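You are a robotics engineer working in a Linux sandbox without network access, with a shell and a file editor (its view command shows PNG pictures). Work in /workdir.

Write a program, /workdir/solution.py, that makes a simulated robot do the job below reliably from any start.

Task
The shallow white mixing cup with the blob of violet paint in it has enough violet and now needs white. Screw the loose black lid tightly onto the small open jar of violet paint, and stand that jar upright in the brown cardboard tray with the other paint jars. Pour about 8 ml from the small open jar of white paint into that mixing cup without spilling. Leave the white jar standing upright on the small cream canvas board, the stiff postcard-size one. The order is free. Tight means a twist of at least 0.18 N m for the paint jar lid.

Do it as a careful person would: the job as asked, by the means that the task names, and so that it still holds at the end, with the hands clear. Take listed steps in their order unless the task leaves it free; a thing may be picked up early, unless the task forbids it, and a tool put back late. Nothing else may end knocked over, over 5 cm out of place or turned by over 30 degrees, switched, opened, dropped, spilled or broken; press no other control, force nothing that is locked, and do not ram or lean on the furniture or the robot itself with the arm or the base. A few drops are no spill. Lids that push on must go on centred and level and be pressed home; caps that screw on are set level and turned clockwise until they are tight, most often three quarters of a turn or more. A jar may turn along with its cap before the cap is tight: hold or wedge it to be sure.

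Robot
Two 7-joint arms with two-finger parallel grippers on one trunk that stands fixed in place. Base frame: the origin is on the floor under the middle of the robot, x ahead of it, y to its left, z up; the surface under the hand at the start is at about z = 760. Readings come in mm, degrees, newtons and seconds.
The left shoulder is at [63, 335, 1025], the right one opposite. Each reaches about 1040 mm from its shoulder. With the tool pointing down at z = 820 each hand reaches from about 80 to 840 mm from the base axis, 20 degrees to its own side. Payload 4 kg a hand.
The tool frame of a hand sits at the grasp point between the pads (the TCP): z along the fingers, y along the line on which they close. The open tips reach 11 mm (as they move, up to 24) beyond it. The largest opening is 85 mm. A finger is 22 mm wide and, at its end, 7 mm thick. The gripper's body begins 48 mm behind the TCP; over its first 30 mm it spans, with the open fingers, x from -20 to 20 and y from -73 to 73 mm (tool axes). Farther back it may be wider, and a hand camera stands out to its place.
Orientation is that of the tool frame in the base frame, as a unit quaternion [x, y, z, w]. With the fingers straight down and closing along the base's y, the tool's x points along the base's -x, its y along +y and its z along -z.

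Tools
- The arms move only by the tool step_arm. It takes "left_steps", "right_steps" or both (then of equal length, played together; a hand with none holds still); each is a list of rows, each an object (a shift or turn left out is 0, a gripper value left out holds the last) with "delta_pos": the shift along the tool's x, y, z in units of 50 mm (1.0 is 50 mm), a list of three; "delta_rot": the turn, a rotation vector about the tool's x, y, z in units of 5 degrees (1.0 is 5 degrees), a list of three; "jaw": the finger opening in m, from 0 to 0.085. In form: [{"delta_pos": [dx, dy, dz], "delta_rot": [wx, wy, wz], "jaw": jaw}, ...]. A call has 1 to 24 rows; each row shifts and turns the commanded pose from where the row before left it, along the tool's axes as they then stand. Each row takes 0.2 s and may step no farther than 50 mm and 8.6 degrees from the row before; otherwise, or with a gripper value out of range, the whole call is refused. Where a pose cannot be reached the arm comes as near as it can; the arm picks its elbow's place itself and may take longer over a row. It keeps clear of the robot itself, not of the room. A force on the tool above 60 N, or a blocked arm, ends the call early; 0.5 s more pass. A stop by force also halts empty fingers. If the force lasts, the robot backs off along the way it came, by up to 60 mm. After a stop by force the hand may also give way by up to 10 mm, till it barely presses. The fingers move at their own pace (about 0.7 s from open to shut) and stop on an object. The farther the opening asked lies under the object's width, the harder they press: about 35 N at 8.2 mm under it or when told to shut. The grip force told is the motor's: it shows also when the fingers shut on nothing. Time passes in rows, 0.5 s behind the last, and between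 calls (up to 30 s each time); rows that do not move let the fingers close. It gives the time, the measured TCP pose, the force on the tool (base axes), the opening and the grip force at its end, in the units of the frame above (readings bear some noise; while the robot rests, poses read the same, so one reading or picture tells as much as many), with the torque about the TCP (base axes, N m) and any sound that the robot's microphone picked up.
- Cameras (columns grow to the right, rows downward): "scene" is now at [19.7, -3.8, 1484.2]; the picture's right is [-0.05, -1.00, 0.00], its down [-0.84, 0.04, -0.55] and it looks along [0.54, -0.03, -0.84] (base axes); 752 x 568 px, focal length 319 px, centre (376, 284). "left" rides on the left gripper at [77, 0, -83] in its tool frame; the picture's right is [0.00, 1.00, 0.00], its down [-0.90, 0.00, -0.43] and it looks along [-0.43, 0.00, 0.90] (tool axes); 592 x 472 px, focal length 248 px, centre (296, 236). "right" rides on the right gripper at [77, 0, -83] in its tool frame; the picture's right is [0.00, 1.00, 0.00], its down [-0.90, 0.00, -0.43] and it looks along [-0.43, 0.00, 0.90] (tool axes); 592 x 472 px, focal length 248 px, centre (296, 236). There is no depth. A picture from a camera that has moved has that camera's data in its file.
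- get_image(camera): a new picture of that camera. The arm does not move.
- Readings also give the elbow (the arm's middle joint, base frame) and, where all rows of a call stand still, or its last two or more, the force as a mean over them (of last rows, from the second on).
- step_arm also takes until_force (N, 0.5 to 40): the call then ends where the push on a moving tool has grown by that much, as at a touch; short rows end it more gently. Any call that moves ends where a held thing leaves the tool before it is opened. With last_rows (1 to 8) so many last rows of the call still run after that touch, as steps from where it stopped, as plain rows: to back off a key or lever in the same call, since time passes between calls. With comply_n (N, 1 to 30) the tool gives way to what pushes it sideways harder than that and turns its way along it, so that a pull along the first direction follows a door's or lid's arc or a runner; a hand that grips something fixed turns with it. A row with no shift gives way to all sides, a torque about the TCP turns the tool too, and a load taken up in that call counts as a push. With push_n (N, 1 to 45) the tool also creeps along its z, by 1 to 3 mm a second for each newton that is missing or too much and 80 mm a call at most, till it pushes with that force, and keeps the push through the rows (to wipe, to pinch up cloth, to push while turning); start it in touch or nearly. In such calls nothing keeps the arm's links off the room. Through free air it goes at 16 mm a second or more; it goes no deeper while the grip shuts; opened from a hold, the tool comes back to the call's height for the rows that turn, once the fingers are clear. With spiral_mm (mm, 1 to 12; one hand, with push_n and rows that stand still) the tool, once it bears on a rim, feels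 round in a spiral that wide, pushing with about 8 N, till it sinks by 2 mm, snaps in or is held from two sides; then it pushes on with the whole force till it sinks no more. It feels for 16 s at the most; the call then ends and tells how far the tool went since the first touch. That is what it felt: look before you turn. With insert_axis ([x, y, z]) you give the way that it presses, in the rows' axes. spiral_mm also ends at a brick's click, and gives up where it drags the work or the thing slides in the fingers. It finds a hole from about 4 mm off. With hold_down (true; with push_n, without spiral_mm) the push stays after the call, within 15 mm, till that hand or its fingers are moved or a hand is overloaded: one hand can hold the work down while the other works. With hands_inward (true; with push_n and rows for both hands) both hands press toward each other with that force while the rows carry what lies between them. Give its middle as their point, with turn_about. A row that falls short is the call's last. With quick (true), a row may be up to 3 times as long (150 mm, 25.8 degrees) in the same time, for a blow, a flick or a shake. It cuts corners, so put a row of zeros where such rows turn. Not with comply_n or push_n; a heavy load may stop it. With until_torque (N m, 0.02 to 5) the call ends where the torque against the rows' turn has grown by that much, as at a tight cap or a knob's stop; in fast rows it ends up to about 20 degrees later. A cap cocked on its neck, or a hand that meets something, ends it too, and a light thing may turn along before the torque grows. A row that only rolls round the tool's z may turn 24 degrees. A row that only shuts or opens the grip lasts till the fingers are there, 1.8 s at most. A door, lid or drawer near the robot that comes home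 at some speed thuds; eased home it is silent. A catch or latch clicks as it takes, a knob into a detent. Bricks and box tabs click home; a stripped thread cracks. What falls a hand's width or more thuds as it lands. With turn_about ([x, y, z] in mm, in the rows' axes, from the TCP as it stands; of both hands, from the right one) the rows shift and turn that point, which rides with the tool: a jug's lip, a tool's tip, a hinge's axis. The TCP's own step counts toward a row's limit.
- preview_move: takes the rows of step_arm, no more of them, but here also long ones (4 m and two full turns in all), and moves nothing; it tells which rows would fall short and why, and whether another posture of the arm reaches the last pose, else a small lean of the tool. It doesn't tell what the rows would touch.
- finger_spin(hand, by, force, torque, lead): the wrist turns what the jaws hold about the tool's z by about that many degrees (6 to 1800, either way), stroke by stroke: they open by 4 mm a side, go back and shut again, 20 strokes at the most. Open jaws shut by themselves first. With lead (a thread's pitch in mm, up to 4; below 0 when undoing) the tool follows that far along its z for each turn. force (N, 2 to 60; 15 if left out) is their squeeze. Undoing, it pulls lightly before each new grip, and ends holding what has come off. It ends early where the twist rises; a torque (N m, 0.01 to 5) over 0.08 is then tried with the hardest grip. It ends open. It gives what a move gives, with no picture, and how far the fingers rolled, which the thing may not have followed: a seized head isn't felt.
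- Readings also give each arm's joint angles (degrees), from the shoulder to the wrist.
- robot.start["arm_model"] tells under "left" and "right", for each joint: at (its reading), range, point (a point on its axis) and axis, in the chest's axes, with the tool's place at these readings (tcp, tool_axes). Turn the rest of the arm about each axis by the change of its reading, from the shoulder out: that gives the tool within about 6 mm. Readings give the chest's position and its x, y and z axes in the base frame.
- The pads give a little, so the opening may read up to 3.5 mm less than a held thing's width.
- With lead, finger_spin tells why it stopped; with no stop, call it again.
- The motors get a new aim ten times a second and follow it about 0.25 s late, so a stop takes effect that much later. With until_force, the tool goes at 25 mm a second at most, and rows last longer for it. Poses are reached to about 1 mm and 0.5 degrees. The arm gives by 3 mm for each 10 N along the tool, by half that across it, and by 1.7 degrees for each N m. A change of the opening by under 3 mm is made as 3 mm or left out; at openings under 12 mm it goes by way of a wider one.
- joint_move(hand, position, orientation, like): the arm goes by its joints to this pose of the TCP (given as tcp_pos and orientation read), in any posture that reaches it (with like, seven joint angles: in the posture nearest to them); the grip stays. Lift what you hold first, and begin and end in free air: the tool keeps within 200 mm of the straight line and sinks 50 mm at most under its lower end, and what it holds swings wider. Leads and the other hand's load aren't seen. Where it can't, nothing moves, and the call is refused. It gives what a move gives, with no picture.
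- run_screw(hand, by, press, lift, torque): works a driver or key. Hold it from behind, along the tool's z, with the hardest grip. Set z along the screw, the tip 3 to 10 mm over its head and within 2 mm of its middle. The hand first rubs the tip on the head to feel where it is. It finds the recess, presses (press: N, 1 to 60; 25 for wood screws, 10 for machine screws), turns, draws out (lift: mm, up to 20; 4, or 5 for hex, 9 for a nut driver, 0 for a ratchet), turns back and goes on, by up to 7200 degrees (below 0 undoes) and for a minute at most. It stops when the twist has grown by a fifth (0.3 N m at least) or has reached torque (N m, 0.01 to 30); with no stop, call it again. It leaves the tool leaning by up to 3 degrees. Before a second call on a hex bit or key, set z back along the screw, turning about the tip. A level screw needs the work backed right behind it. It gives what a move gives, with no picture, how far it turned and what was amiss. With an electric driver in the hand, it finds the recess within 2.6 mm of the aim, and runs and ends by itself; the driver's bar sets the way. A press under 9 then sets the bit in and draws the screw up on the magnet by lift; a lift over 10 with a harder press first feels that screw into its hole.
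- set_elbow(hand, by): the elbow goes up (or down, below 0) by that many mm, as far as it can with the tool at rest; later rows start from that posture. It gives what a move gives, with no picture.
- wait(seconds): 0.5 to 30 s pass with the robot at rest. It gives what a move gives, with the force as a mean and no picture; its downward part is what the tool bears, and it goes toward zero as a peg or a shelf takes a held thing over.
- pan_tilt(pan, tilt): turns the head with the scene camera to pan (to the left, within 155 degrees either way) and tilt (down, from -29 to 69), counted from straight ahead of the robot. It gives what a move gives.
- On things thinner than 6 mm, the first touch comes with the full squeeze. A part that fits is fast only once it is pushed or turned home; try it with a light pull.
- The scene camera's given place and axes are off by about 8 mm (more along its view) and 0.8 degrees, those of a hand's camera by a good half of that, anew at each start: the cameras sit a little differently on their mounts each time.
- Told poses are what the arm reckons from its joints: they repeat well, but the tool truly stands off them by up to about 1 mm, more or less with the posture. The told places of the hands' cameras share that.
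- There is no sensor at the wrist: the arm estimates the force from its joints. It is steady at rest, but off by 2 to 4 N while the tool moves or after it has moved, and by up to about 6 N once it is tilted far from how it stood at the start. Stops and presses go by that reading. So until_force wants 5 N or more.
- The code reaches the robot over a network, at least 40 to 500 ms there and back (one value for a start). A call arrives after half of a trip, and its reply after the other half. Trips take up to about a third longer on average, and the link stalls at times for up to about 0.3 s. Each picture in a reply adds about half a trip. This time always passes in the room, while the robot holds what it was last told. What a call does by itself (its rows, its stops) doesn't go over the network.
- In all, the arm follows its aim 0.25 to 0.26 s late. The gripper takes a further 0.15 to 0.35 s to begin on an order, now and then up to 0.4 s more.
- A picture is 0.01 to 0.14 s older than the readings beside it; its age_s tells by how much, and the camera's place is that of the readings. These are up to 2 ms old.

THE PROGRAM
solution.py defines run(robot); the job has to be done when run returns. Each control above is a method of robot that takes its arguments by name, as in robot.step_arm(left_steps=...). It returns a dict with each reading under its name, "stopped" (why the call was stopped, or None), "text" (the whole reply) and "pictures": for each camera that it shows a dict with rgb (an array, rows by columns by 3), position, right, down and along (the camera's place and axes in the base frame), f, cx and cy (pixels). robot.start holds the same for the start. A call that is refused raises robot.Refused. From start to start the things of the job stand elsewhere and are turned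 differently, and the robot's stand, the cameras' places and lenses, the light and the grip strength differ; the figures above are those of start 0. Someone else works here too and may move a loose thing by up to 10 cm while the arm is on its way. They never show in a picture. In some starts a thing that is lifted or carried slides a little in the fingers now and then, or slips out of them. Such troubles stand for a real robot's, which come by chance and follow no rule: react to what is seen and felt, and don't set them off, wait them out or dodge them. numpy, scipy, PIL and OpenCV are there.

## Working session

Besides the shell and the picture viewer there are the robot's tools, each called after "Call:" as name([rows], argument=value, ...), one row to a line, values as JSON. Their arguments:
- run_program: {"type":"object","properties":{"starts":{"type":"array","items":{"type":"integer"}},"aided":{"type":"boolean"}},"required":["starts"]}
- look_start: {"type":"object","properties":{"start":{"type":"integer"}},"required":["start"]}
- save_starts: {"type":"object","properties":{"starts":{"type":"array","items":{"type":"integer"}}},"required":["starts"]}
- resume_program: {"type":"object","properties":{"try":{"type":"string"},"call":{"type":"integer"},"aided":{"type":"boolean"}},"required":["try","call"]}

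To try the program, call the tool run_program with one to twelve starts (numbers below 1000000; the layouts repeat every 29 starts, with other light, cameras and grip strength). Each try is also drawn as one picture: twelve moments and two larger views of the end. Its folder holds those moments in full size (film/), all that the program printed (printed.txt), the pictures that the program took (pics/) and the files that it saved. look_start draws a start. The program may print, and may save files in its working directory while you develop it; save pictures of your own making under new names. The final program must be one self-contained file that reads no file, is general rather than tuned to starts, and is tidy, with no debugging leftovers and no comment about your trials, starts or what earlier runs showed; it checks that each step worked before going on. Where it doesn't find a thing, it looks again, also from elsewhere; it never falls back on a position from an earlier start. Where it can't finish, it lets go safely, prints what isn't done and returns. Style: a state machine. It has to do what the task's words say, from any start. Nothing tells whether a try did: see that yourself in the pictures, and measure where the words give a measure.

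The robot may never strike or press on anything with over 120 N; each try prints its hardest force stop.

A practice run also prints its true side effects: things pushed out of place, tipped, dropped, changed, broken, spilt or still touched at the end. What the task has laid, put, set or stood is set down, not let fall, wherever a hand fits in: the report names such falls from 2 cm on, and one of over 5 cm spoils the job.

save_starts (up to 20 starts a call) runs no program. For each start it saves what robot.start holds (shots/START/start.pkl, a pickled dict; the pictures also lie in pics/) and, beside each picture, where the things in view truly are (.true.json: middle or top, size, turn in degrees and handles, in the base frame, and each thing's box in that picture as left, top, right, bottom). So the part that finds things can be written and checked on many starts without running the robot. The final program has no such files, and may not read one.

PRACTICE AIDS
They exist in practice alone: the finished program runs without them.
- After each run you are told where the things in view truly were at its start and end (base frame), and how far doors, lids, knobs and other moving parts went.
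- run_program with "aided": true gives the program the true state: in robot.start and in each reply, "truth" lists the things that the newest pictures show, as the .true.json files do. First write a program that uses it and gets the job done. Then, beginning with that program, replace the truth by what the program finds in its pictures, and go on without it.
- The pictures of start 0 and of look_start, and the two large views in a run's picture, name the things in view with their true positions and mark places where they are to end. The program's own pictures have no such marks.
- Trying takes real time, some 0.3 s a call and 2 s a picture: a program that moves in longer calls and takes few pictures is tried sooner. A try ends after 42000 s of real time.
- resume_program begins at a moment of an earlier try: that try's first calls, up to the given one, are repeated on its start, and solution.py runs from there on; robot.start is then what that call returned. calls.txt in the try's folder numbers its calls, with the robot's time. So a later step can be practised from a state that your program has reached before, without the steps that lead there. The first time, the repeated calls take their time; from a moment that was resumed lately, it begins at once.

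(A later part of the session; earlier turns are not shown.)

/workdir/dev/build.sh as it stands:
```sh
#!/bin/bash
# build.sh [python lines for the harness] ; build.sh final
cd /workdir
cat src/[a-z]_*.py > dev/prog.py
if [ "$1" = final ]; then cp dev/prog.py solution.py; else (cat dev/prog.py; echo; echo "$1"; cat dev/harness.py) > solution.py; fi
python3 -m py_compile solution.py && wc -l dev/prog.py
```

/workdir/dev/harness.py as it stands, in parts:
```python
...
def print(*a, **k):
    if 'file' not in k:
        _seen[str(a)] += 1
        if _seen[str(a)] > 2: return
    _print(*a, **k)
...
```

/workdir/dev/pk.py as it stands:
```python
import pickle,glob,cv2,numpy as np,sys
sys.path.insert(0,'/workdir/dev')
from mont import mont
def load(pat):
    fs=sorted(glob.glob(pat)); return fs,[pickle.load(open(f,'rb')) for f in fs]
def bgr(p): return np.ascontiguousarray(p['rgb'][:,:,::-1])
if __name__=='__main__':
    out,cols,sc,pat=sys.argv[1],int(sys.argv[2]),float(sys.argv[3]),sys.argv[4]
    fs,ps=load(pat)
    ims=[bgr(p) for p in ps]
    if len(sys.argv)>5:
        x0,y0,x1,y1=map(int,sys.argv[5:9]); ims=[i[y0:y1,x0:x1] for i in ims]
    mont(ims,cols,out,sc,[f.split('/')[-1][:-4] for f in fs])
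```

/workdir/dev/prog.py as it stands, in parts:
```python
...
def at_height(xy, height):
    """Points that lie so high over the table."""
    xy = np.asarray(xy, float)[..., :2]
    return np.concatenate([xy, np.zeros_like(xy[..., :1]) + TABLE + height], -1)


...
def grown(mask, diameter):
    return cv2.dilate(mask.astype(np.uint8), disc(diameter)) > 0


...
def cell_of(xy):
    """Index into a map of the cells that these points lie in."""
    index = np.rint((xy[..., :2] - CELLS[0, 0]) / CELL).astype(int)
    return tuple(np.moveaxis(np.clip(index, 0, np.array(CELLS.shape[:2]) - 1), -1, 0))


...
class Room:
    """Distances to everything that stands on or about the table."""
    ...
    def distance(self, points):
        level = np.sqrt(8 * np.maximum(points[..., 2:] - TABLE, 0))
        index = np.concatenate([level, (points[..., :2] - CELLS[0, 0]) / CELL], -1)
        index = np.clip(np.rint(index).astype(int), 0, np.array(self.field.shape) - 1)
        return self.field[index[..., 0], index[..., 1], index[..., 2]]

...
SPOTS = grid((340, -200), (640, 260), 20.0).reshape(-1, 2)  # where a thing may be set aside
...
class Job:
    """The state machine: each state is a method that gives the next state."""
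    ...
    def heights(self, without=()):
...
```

View /tmp/a.png

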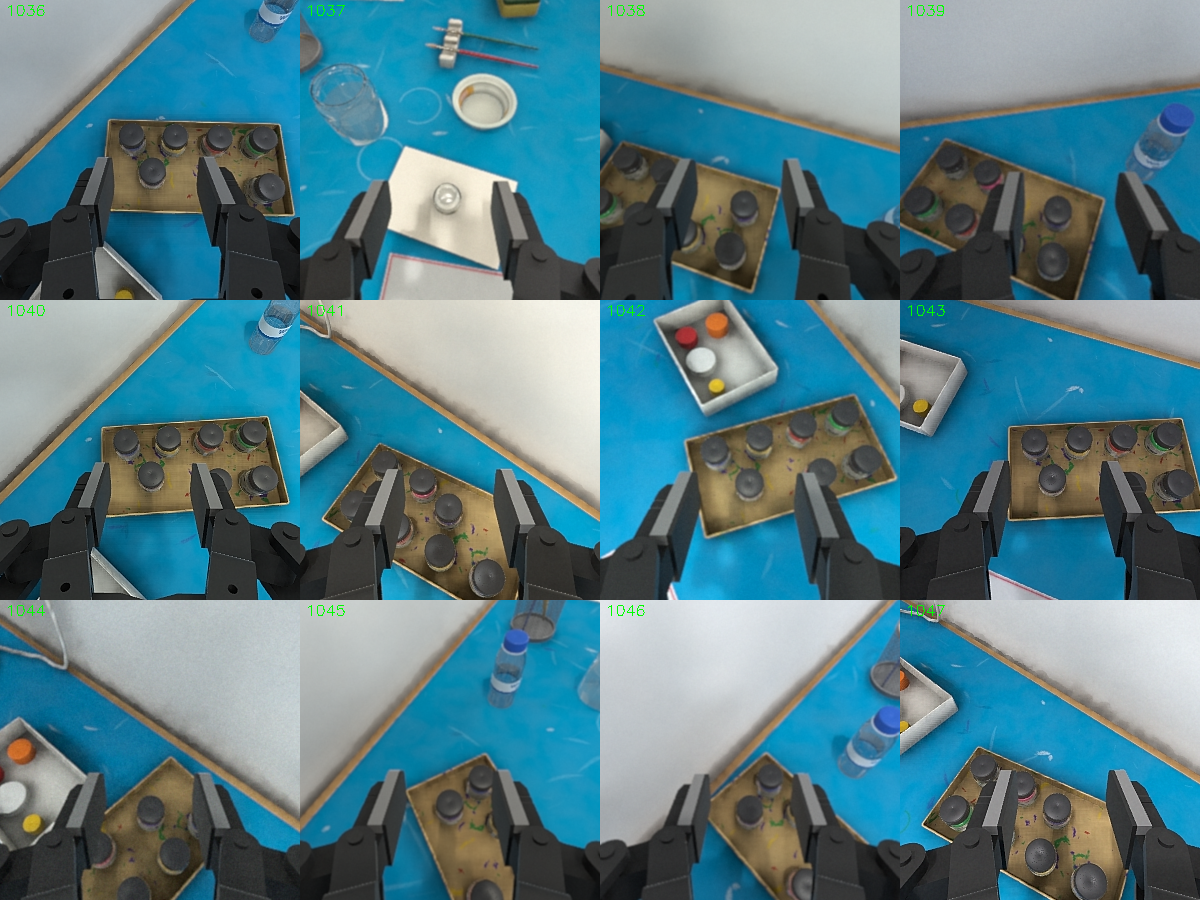

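View /tmp/pool.png

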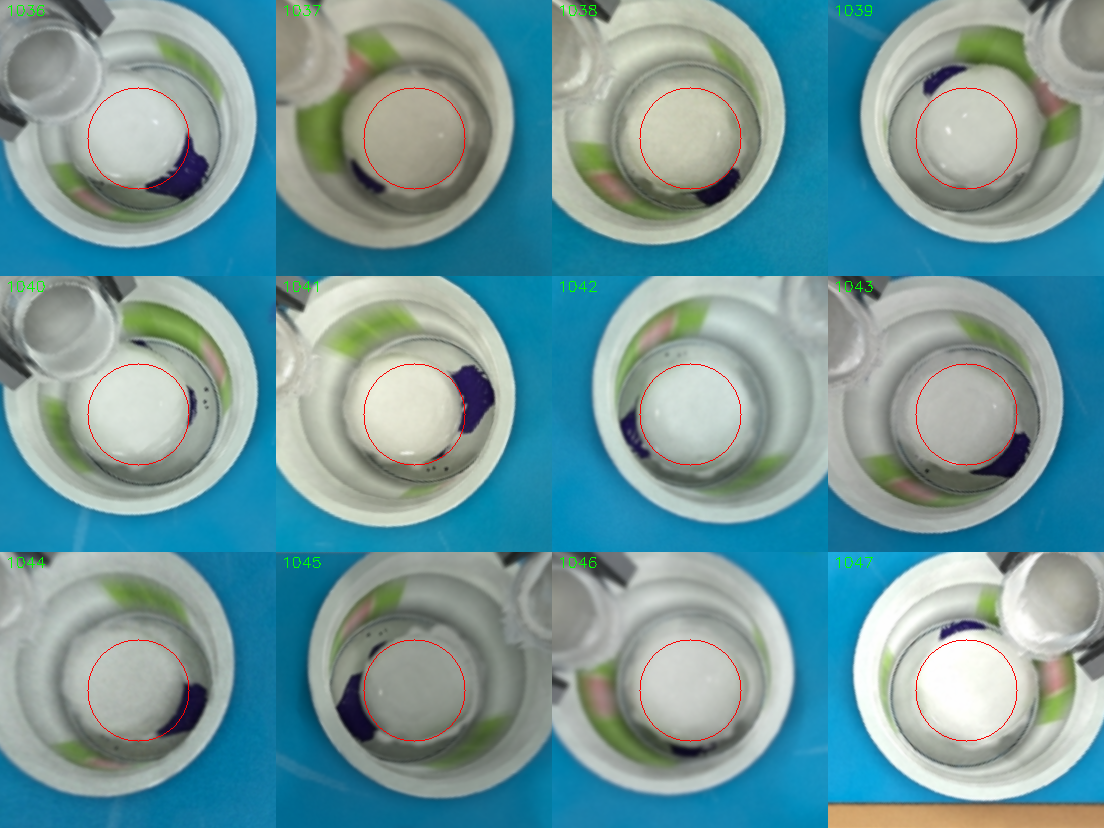

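```bash
cd /workdir && head -c 1800 dev/exp_pour.py; echo; echo ------; cat runs/005_start8/printed.txt | head -20; ls runs/005_start8 | head -40 | tr '\n' ' '; python3 dev/dome.py 2>&1 | tail -26
```

```text
_DONE=('tight','stowed'); _STOP_AFTER=('pour',)
_STAGES=[78,86,94,102,110]
def _pour(self):
    body, hand, grip = self.body, self.hand, self.body.grip[self.hand]
    stages=_STAGES
    if _TABLE:
        plan=self.onward(hand,[self.cup_stop(grip)]); self.carry(hand,plan.ways[0][0],plan.heights[0]); azimuth=plan.ways[0][0,3]
        stages=_STAGES[:_M[round(body.robot.start['left_tcp_pos'][0])]]
    else:
        azimuth = self.deliver(hand, "cup", self.cup_stop)[0, 3]
    def path(*t): return pouring(self.known['cup'], azimuth, np.array(t,float), grip)
    _log('POURAT', self.known['cup'], azimuth, stages)
    body.move(hand, path(0,20,40), 15., 6.); body.photograph(hand)
    body.move(hand, path(60), 15., 4.); body.photograph(hand)
    for tilt in stages:
        body.play(hand, body.rows(hand, path(tilt), 15., 5.)+[{}]*10)
        body.move(hand, path(60), 15., 5.)
        body.call('wait', seconds=1.0); body.photograph(hand)
        if not _TABLE:
            body.move(hand, path(40), 15., 5.); body.photograph(hand); body.move(hand, path(60), 15., 5.)
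        else:
            body.move(hand, path(40), 15., 5.); body.call('wait', seconds=0.5); body.move(hand, path(60), 15., 5.)
    body.call('wait', seconds=10.0); body.photograph(hand)
    body.move(hand, path(40,20,0), 15., 6.)
    body.move(hand, self.cup_stop(grip).ways[list(AZIMUTHS).index(azimuth), 0], pace=15.0); body.photograph(hand)
    self.done.add('poured')
Job.pour=_pour
_tw=Job.take_white
def _take_white(self):
    if _TABLE and not getattr(self,'_moved',None) is self.known:
        self.clutter=self.heights(without=['white','board','tray'])
        room=Room(self.heights()).distance(at_height(SPOTS,0))-200*grown(self.paper,17)[cell_of(SPOTS)]-np.maximum(abs(SPOTS[:,0]-480)-80,0)-np.maximum(abs(SPOTS[:,
------
move right [ 430. -350. 1000.] err [-0.1  1.   0.4] 0.1 F [0.8, -1.5, -1.5] J [-49.1, 21.7, -62.1, 101.2, 20.4, 69.5, 161.5] t 2.2 []
move left [409.  229.2 903.2] err [-0.2 -0.2 -0.5] 0.4 F [2.4, 2.9, -0.6] J [-43.6, 46.8, -23.1, 116.6, -47.4, 62.6, 152.1] t 5.8 []
move left [409.  229.2 803.2] err [0.2 0.8 0.3] 0.3 F [2.1, 1.6, -0.4] J [-42.9, 61.4, -21.9, 114.7, -47.0, 53.1, 161.3] t 7.3 []
move left [409.  183.9 782.1] err [ 0.7  0.1 -0.2] 0.3 F [1.3, 2.9, -1.0] J [-45.2, 68.8, -33.4, 117.2, -45.0, 38.7, 158.2] t 9.4 []
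jaw left 0 30.3 20.6
move left [409.  183.9 832.1] err [-0.2 -0.3  0. ] 0.3 F [1.9, 2.2, -0.9] J [-46.1, 61.5, -35.4, 119.3, -45.4, 42.3, 153.4] t 13.4 []
move left [400.5 123.1 827.9] err [-0.5  0.1 -0.4] 0.3 F [2.1, 1.8, -1.2] J [-41.6, 65.2, -41.5, 123.3, -53.6, 31.5, 157.9] t 15.2 []
move left [400.5 128.1 836.5] err [0.9 0.6 0.8] 0.4 F [1.4, 1.4, -2.1] J [-16.7, 35.6, -28.3, 125.2, -47.1, 25.7, 127.2] t 17.2 []
move left [400.5 125.5 836.9] err [ 0.2 -0.2 -0.5] 0.3 F [1.0, 0.0, -1.9] J [32.0, 27.7, 6.5, 115.9, -13.5, 34.9, 74.5] t 19.0 []
move left [400.5 123.1 835.2] err [-0.4 -0.1  0.1] 0.3 F [1.4, 0.9, -2.1] J [45.1, 31.0, 15.2, 110.4, -5.2, 42.6, 62.0] t 20.7 []
move left [400.5 121.6 834. ] err [-0.   0.1  0. ] 0.2 F [1.5, -0.3, -1.3] J [49.7, 33.2, 17.6, 107.6, -1.7, 46.2, 57.0] t 23.6 []
move left [400.5 119.9 832.5] err [ 0.4 -0.2  0.8] 0.4 F [1.2, -0.1, -1.3] J [53.5, 35.6, 19.5, 104.8, 1.0, 50.0, 52.9] t 26.6 []
move left [400.5 118.1 830.9] err [ 0.1 -0.1 -0.3] 0.4 F [0.9, 0.2, -2.4] J [56.4, 39.0, 20.9, 101.0, 2.9, 55.0, 49.3] t 29.5 []
move left [400.5 116.1 829.1] err [-0.  -0.7  0.2] 0.4 F [0.4, -0.1, -2.3] J [59.4, 42.0, 22.0, 97.9, 5.2, 59.1, 46.5] t 32.4 []
move left [400.5 114.1 830.4] err [-0.6  0.8 -0.5] 0.4 F [1.5, -1.1, -2.3] J [61.7, 45.1, 23.1, 94.5, 6.7, 63.9, 43.8] t 35.3 []
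move left [400.5 111.9 831.6] err [ 0.3 -0.1 -0.3] 0.2 F [-1.5, -0.1, -3.1] J [63.1, 48.3, 23.6, 90.3, 7.9, 69.3, 42.6] t 38.2 []
move left [400.5 109.6 832.5] err [ 0.4 -0.3 -0.3] 0.2 F [1.1, 0.4, -2.8] J [64.5, 51.5, 24.2, 86.7, 9.0, 73.9, 41.1] t 41.1 []
move left [400.5 107.3 833.2] err [ 0.2 -0.3  0.3] 0.5 F [-0.1, 0.6, -1.9] J [66.9, 55.2, 26.1, 83.1, 9.6, 78.6, 40.6] t 44.0 []
move left [400.5 123.1 835.2] err [ 0.4  0.1 -0.4] 0.3 F [-0.2, 0.7, -1.7] J [44.4, 31.0, 14.1, 110.2, -4.3, 42.5, 61.3] t 47.8 []
move left [400.5 128.1 837.6] err [-0.1  0.2  0.2] 0.1 F [1.1, 1.2, -1.9] J [-2.9, 30.0, -19.4, 123.0, -34.4, 26.6, 107.2] t 49.4 []
calls.txt film film.png p01_left_pre.pkl p02_left_grip.pkl p03_left_t70.pkl p04_left_t75.pkl p05_left_t80.pkl p06_left_t85.pkl p07_left_t90.pkl p08_left_t95.pkl p09_left_t100.pkl p10_left_t105.pkl p11_left_t110.pkl p12_left_back40.pkl p13_left_back.pkl p14_right_top.pkl p15_right_obl.pkl p16_right_side.pkl pics printed.txt solution.py 8 p04_left_t75.pkl [399.8 140.1 142.5 135.6] rms 33.65 V 6482.1 el 62
8 p05_left_t80.pkl [402.9 105.  -12.1   0.7] rms 0.38 V 0.2 el 59
8 p06_left_t85.pkl [402.7 105.8  18.4   6.4] rms 0.28 V 5.1 el 54
8 p07_left_t90.pkl [402.3 104.9  22.4   1.9] rms 0.3 V 2.3 el 49
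8 p08_left_t95.pkl [402.4 103.5  24.2   4.8] rms 0.35 V 6.6 el 46
8 p09_left_t100.pkl [402.3 102.7  25.8   5.6] rms 0.37 V 8.8 el 42
8 p14_right_top.pkl [401.  106.3  24.5   8. ] rms 0.63 V 11.3 el 88
8 p15_right_obl.pkl [407.1  97.   29.4  16.5] rms 3.62 V 33.7 el 46
37 p04_left_t75.pkl [398.2 105.2 -10.5   8.7] rms 0.3 V 2.3 el 64
37 p05_left_t80.pkl [399.2 104.7  14.6   3.9] rms 0.29 V 2.0 el 59
37 p06_left_t85.pkl [399.  104.6  17.6   2.6] rms 0.35 V 1.9 el 55
37 p07_left_t90.pkl [398.7 105.   20.1   1. ] rms 0.32 V 0.9 el 50
37 p08_left_t95.pkl [398.7 104.6  21.3   3.5] rms 0.5 V 3.7 el 47
37 p09_left_t100.pkl [445.6  89.6  71.1   1.6] rms 22.92 V 18.7 el 43
37 p14_right_top.pkl [401.5 106.8  24.5   8. ] rms 0.5 V 11.3 el 89
37 p15_right_obl.pkl [423.2 103.2  40.8   1.4] rms 6.47 V 5.3 el 46
66 p04_left_t75.pkl [402.6 109.6  10.6   4.5] rms 0.19 V 1.2 el 62
66 p05_left_t80.pkl [402.9 110.1  14.4   2.4] rms 0.22 V 1.2 el 58
66 p06_left_t85.pkl [403.2 109.1  17.7   5.3] rms 0.24 V 3.9 el 54
66 p07_left_t90.pkl [402.5 108.6  19.4   5. ] rms 0.27 V 4.4 el 49
66 p08_left_t95.pkl [402.3 107.1  21.4   7.1] rms 0.45 V 7.7 el 46
66 p09_left_t100.pkl [448.5  90.3  71.4   1.5] rms 21.92 V 18.4 el 42
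66 p14_right_top.pkl [398.1 101.6  24.7   8. ] rms 0.78 V 11.5 el 89
66 p15_right_obl.pkl [401.  103.8  25.1  15.1] rms 1.07 V 22.4 el 45
```

```bash
cd /workdir && tail -c 900 dev/exp_pour.py; echo ------; sed -n 91,120p dev/harness.py; cp solution.py dev/final_024.py
```

```text
photograph(hand)
    self.done.add('poured')
Job.pour=_pour
_tw=Job.take_white
def _take_white(self):
    if _TABLE and not getattr(self,'_moved',None) is self.known:
        self.clutter=self.heights(without=['white','board','tray'])
        room=Room(self.heights()).distance(at_height(SPOTS,0))-200*grown(self.paper,17)[cell_of(SPOTS)]-np.maximum(abs(SPOTS[:,0]-480)-80,0)-np.maximum(abs(SPOTS[:,1])-120,0)*.3
        self.spot=SPOTS[room.argmax()]; del self.known['cup']; self._moved=self.known
    if _TABLE:
        for hand in HANDS: self.park(hand)
        self.known['cup']=self.spot
        self.hand, plan = self.choose(HANDS, "white", POUR_GRIPS, lambda g:[self.cup_stop(g)])
        del self.known['cup']
        if not self.take(self.hand,'white',plan): return self.take_white
        self.known['cup']=self.spot
        return self.pour
    return _tw(self)
Job.take_white=_take_white
------
    _D.job.done |= set(globals().get('_DONE', ()))
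    try: _D.job.run()
    except Exception: _log(_tb.format_exc()); print(_tb.format_exc()[-600:])
    _log('END', _D.job.done, dict(_D.job.setbacks), f'real {_time.time() - _D.t0:.0f}')
```

```bash
cd /workdir && cat > dev/exp_table.py <<'EOF'
_DONE=('tight','stowed'); _STOP_AFTER=('pour',); _EXTRA=('pool_volume',)
_ts=Job.take_stock
def _stock(self,views):
    _ts(self,views)
    self.clutter=self.heights(without=['white','board','tray'])
    room=Room(self.heights()).distance(at_height(SPOTS,0))-200*grown(self.paper,17)[cell_of(SPOTS)]-np.maximum(abs(SPOTS[:,0]-480)-80,0)-np.maximum(abs(SPOTS[:,1])-120,0)*.3
    self.known['cup']=SPOTS[room.argmax()].copy()
Job.take_stock=_stock
_si=Job.sight
def _sight(self,view,target=None):
    cup=self.known.pop('cup')
    try: return _si(self,view,None if target=='cup' else target)
    finally: self.known['cup']=cup
Job.sight=_sight
_rep=Job.report
def _report(self): print('dipped',round(self.dipped,2),'surplus',round(self.surplus,2))
Job.report=_report
EOF
dev/build.sh "$(cat dev/exp_table.py)"
```

```text
1779 dev/prog.py
```

Call:
run_program(starts=[1030,1037,1044,1028], aided=true)

```text
start 1030: the program ran to its end; ended at 141 s after 61 calls; force stops 0; side effects: spilled 8 ml or g; jar white is still touched; something was spilt; picture: runs/025_start1030/film.png
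truly, at the start (base frame, mm): violet paint jar middle [686.0, -167.0, 779.0], turned 107.0 degrees; paint tray top [810.0, 64.0, 761.0], turned -166.0 degrees; white paint jar middle [443.0, 159.0, 779.0], turned 32.0 degrees; mixing cup middle [438.0, -267.0, 775.0], turned -175.0 degrees; postcard-size canvas board middle [241.0, -41.0, 762.0], turned -161.0 degrees; spare mixing cup middle [560.0, -305.0, 775.0], turned -50.0 degrees; round paintbrush middle [572.0, -400.0, 771.0], turned 0.0 degrees; fine liner brush middle [570.0, -440.0, 770.0], turned 0.0 degrees; water jar middle [720.0, -255.0, 804.0], turned -90.0 degrees; brush rest middle [625.0, -420.0, 770.0], turned -90.0 degrees; wide flat paintbrush middle [360.0, -476.0, 764.0], turned -90.0 degrees; bottle cap middle [520.0, 200.0, 766.0], turned -90.0 degrees; grass painting middle [561.0, -1.0, 760.0], its own corners [[487.0, 103.0, 760.0], [490.0, -108.0, 760.0], [638.0, -105.0, 760.0], [637.0, 105.0, 760.0]], 100% lying open; sponge middle [530.0, -560.0, 776.0]; paint jar lid middle [600.0, 190.0, 765.0], turned -90.0 degrees; water bottle cap middle [850.0, -170.0, 867.0], turned -90.0 degrees
truly, at the end (base frame, mm): violet paint jar middle [686.0, -167.0, 779.0], turned 107.0 degrees; paint tray top [810.0, 64.0, 761.0], turned -166.0 degrees; white paint jar middle [476.0, -62.0, 794.0], turned 15.0 degrees; mixing cup middle [438.0, -267.0, 775.0], turned -175.0 degrees; postcard-size canvas board middle [241.0, -41.0, 762.0], turned -161.0 degrees; grass painting middle [561.0, -1.0, 760.0], its own corners [[487.0, 103.0, 760.0], [490.0, -108.0, 760.0], [638.0, -105.0, 760.0], [637.0, 105.0, 760.0]], 100% lying open; spare mixing cup middle [560.0, -305.0, 775.0], turned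 -50.0 degrees; bottle cap middle [520.0, 200.0, 766.0], turned -90.0 degrees; paint jar lid middle [731.0, 71.0, 796.0], turned -171.0 degrees; blue paint jar middle [731.0, 71.0, 781.0], turned -171.0 degrees; paint jar lid middle [600.0, 190.0, 765.0], turned -90.0 degrees; water jar middle [720.0, -255.0, 804.0], turned -90.0 degrees; paint jar lid middle [779.0, 84.0, 796.0], turned -146.0 degrees; yellow paint jar middle [779.0, 84.0, 781.0], turned -146.0 degrees; blank drawing sheet middle [545.0, 385.0, 760.0], its own corners [[464.0, 484.0, 760.0], [479.0, 275.0, 760.0], [626.0, 285.0, 760.0], [612.0, 495.0, 760.0]], 100% lying open; round paintbrush middle [572.0, -400.0, 771.0], turned 0.0 degrees
truly, parts that move: desk fan vanes turns from 0 (shut) to 180 (open) degrees: 0 at the start, 0 to 0 on the way, 0 at the end
dipped 8.2 surplus -0.3

start 1037: the program ran to its end; ended at 144 s after 61 calls; force stops 0; side effects: spilled 8 ml or g; jar white is still touched; something was spilt; picture: runs/025_start1037/film.png
truly, at the start (base frame, mm): violet paint jar middle [645.0, 69.0, 779.0], turned 21.0 degrees; paint tray top [925.0, -2.0, 761.0], turned -160.0 degrees; white paint jar middle [434.0, 188.0, 779.0], turned 65.0 degrees; mixing cup middle [504.0, -34.0, 775.0], turned 19.0 degrees; postcard-size canvas board middle [737.0, -220.0, 762.0], turned 171.0 degrees; bottle cap middle [670.0, 150.0, 766.0], turned -90.0 degrees
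truly, at the end (base frame, mm): violet paint jar middle [645.0, 69.0, 779.0], turned 21.0 degrees; paint tray top [925.0, -2.0, 761.0], turned -160.0 degrees; white paint jar middle [413.0, -274.0, 792.0], turned 65.0 degrees; mixing cup middle [504.0, -34.0, 775.0], turned 19.0 degrees; postcard-size canvas board middle [737.0, -220.0, 762.0], turned 171.0 degrees; spare paint drawer middle [554.0, -430.0, 656.0], slid to 0.0 (shut 0.0, open 320.0); wide flat paintbrush middle [510.0, -526.0, 764.0], turned -90.0 degrees; spare mixing cup middle [710.0, -355.0, 775.0], turned -50.0 degrees; round paintbrush middle [722.0, -450.0, 771.0], turned 0.0 degrees; fine liner brush middle [721.0, -490.0, 770.0], turned 0.0 degrees; grass painting middle [711.0, -50.0, 760.0], its own corners [[637.0, 53.0, 760.0], [640.0, -158.0, 760.0], [788.0, -154.0, 760.0], [787.0, 55.0, 760.0]], 100% lying open; brush rest middle [775.0, -470.0, 770.0], turned -90.0 degrees; sponge middle [680.0, -610.0, 776.0]; pen drawer middle [554.0, 330.0, 656.0], slid to 0.0 (shut 0.0, open 320.0); blank drawing sheet middle [695.0, 335.0, 760.0], its own corners [[614.0, 435.0, 760.0], [629.0, 225.0, 760.0], [776.0, 235.0, 760.0], [761.0, 445.0, 760.0]], 100% lying open
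truly, parts that move: spare paint drawer slides from 0 (shut) to 320 (open) mm: 0 at the start, 0 to 0 on the way, 0 at the end; pen drawer slides from 0 (shut) to 320 (open) mm: 0 at the start, 0 to 0 on the way, 0 at the end
dipped 7.49 surplus 0.51

start 1044: the program ran to its end; ended at 185 s after 64 calls; force stops 0; side effects: spilled 8 ml or g; jar white is still touched; something was spilt; picture: runs/025_start1044/film.png
truly, at the start (base frame, mm): violet paint jar middle [644.0, -135.0, 779.0], turned 71.0 degrees; paint tray top [829.0, 162.0, 761.0], turned -7.0 degrees; white paint jar middle [263.0, 264.0, 779.0], turned 4.0 degrees; mixing cup middle [269.0, 165.0, 775.0], turned 144.0 degrees; postcard-size canvas board middle [264.0, -59.0, 762.0], turned -98.0 degrees; blank drawing sheet middle [545.0, 435.0, 760.0], its own corners [[464.0, 534.0, 760.0], [479.0, 325.0, 760.0], [626.0, 335.0, 760.0], [612.0, 545.0, 760.0]], 100% lying open; bottle cap middle [520.0, 250.0, 766.0], turned -90.0 degrees; sponge middle [530.0, -510.0, 776.0]; paint jar lid middle [600.0, 240.0, 765.0], turned -90.0 degrees; wide flat paintbrush middle [360.0, -426.0, 764.0], turned -90.0 degrees; desk fan vanes middle [793.0, 587.0, 1025.0], turned to 0.0 degrees (shut 0.0, open 180.0); fine liner brush middle [570.0, -390.0, 770.0], turned 0.0 degrees; bottle cap middle [778.0, 365.0, 768.0], turned -90.0 degrees; wide bottle cap middle [778.0, 318.0, 768.0], turned -50.0 degrees; round paintbrush middle [572.0, -350.0, 771.0], turned 0.0 degrees; pen cap middle [625.0, 643.0, 766.0], turned 5.0 degrees
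truly, at the end (base frame, mm): violet paint jar middle [644.0, -135.0, 779.0], turned 71.0 degrees; white paint jar middle [508.0, -42.0, 793.0], turned 5.0 degrees; mixing cup middle [269.0, 165.0, 775.0], turned 144.0 degrees; postcard-size canvas board middle [264.0, -59.0, 762.0], turned -98.0 degrees; grass painting middle [561.0, 49.0, 760.0], its own corners [[487.0, 153.0, 760.0], [490.0, -58.0, 760.0], [638.0, -55.0, 760.0], [637.0, 155.0, 760.0]], 100% lying open; spare mixing cup middle [560.0, -255.0, 775.0], turned -50.0 degrees; water jar middle [720.0, -205.0, 804.0], turned -90.0 degrees; wide flat paintbrush middle [360.0, -426.0, 764.0], turned -90.0 degrees; bottle cap middle [520.0, 250.0, 766.0], turned -90.0 degrees; paint jar lid middle [600.0, 240.0, 765.0], turned -90.0 degrees; sponge middle [530.0, -510.0, 776.0]; round paintbrush middle [572.0, -350.0, 771.0], turned 0.0 degrees; paint jar lid middle [758.0, 198.0, 796.0], turned 5.0 degrees; black paint jar middle [758.0, 198.0, 781.0], turned 5.0 degrees; fine liner brush middle [570.0, -390.0, 770.0], turned 0.0 degrees; small water bottle middle [850.0, -120.0, 816.0], turned -90.0 degrees
truly, parts that move: desk fan vanes turns from 0 (shut) to 180 (open) degrees: 0 at the start, 0 to 0 on the way, 0 at the end
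dipped 7.49 surplus 0.51

start 1028: the program ran to its end; ended at 138 s after 64 calls; force stops 0; side effects: spilled 8 ml or g; jar white is still touched; something was spilt; picture: runs/025_start1028/film.png
truly, at the start (base frame, mm): violet paint jar middle [497.0, 95.0, 779.0], turned 152.0 degrees; paint tray top [819.0, 33.0, 761.0], turned -15.0 degrees; white paint jar middle [363.0, 304.0, 779.0], turned -1.0 degrees; mixing cup middle [320.0, 201.0, 775.0], turned -177.0 degrees; postcard-size canvas board middle [250.0, -24.0, 762.0], turned -6.0 degrees; grass painting middle [561.0, -1.0, 760.0], its own corners [[487.0, 103.0, 760.0], [490.0, -108.0, 760.0], [638.0, -105.0, 760.0], [637.0, 105.0, 760.0]], 100% lying open; bottle cap middle [520.0, 200.0, 766.0], turned -90.0 degrees; blank drawing sheet middle [545.0, 385.0, 760.0], its own corners [[464.0, 484.0, 760.0], [479.0, 275.0, 760.0], [626.0, 285.0, 760.0], [612.0, 495.0, 760.0]], 100% lying open; paint jar lid middle [600.0, 190.0, 765.0], turned -90.0 degrees; spare mixing cup middle [560.0, -305.0, 775.0], turned -50.0 degrees; desk fan vanes middle [793.0, 537.0, 1025.0], turned to 0.0 degrees (shut 0.0, open 180.0); paint jar lid middle [740.0, 26.0, 796.0], turned -7.0 degrees; green paint jar middle [740.0, 26.0, 781.0], turned -7.0 degrees
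truly, at the end (base frame, mm): violet paint jar middle [497.0, 95.0, 779.0], turned 152.0 degrees; paint tray top [819.0, 33.0, 761.0], turned -15.0 degrees; white paint jar middle [507.0, -84.0, 794.0], turned -31.0 degrees; mixing cup middle [320.0, 201.0, 775.0], turned -177.0 degrees; postcard-size canvas board middle [250.0, -24.0, 762.0], turned -6.0 degrees; grass painting middle [561.0, -1.0, 760.0], its own corners [[487.0, 103.0, 760.0], [490.0, -108.0, 760.0], [638.0, -105.0, 760.0], [637.0, 105.0, 760.0]], 100% lying open; spare mixing cup middle [560.0, -305.0, 775.0], turned -50.0 degrees; wide flat paintbrush middle [360.0, -476.0, 764.0], turned -90.0 degrees; water jar middle [720.0, -255.0, 804.0], turned -90.0 degrees; bottle cap middle [520.0, 200.0, 766.0], turned -90.0 degrees; paint jar lid middle [600.0, 190.0, 765.0], turned -90.0 degrees; paint jar lid middle [788.0, 13.0, 796.0], turned -29.0 degrees; red paint jar middle [788.0, 13.0, 781.0], turned -29.0 degrees; sponge middle [530.0, -560.0, 776.0]; paint tray middle [819.0, 33.0, 769.0], turned -15.0 degrees; fine liner brush middle [570.0, -440.0, 770.0], turned 0.0 degrees
truly, parts that move: desk fan vanes turns from 0 (shut) to 180 (open) degrees: 0 at the start, 0 to 0 on the way, 0 at the end
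dipped 7.81 surplus 0.19
```

```bash
cd /workdir && dev/build.sh final && md5sum solution.py dev/final_024.py
```

```text
1779 dev/prog.py
479631dab47849d1622532abb644e65a  solution.py
479631dab47849d1622532abb644e65a  dev/final_024.py
```

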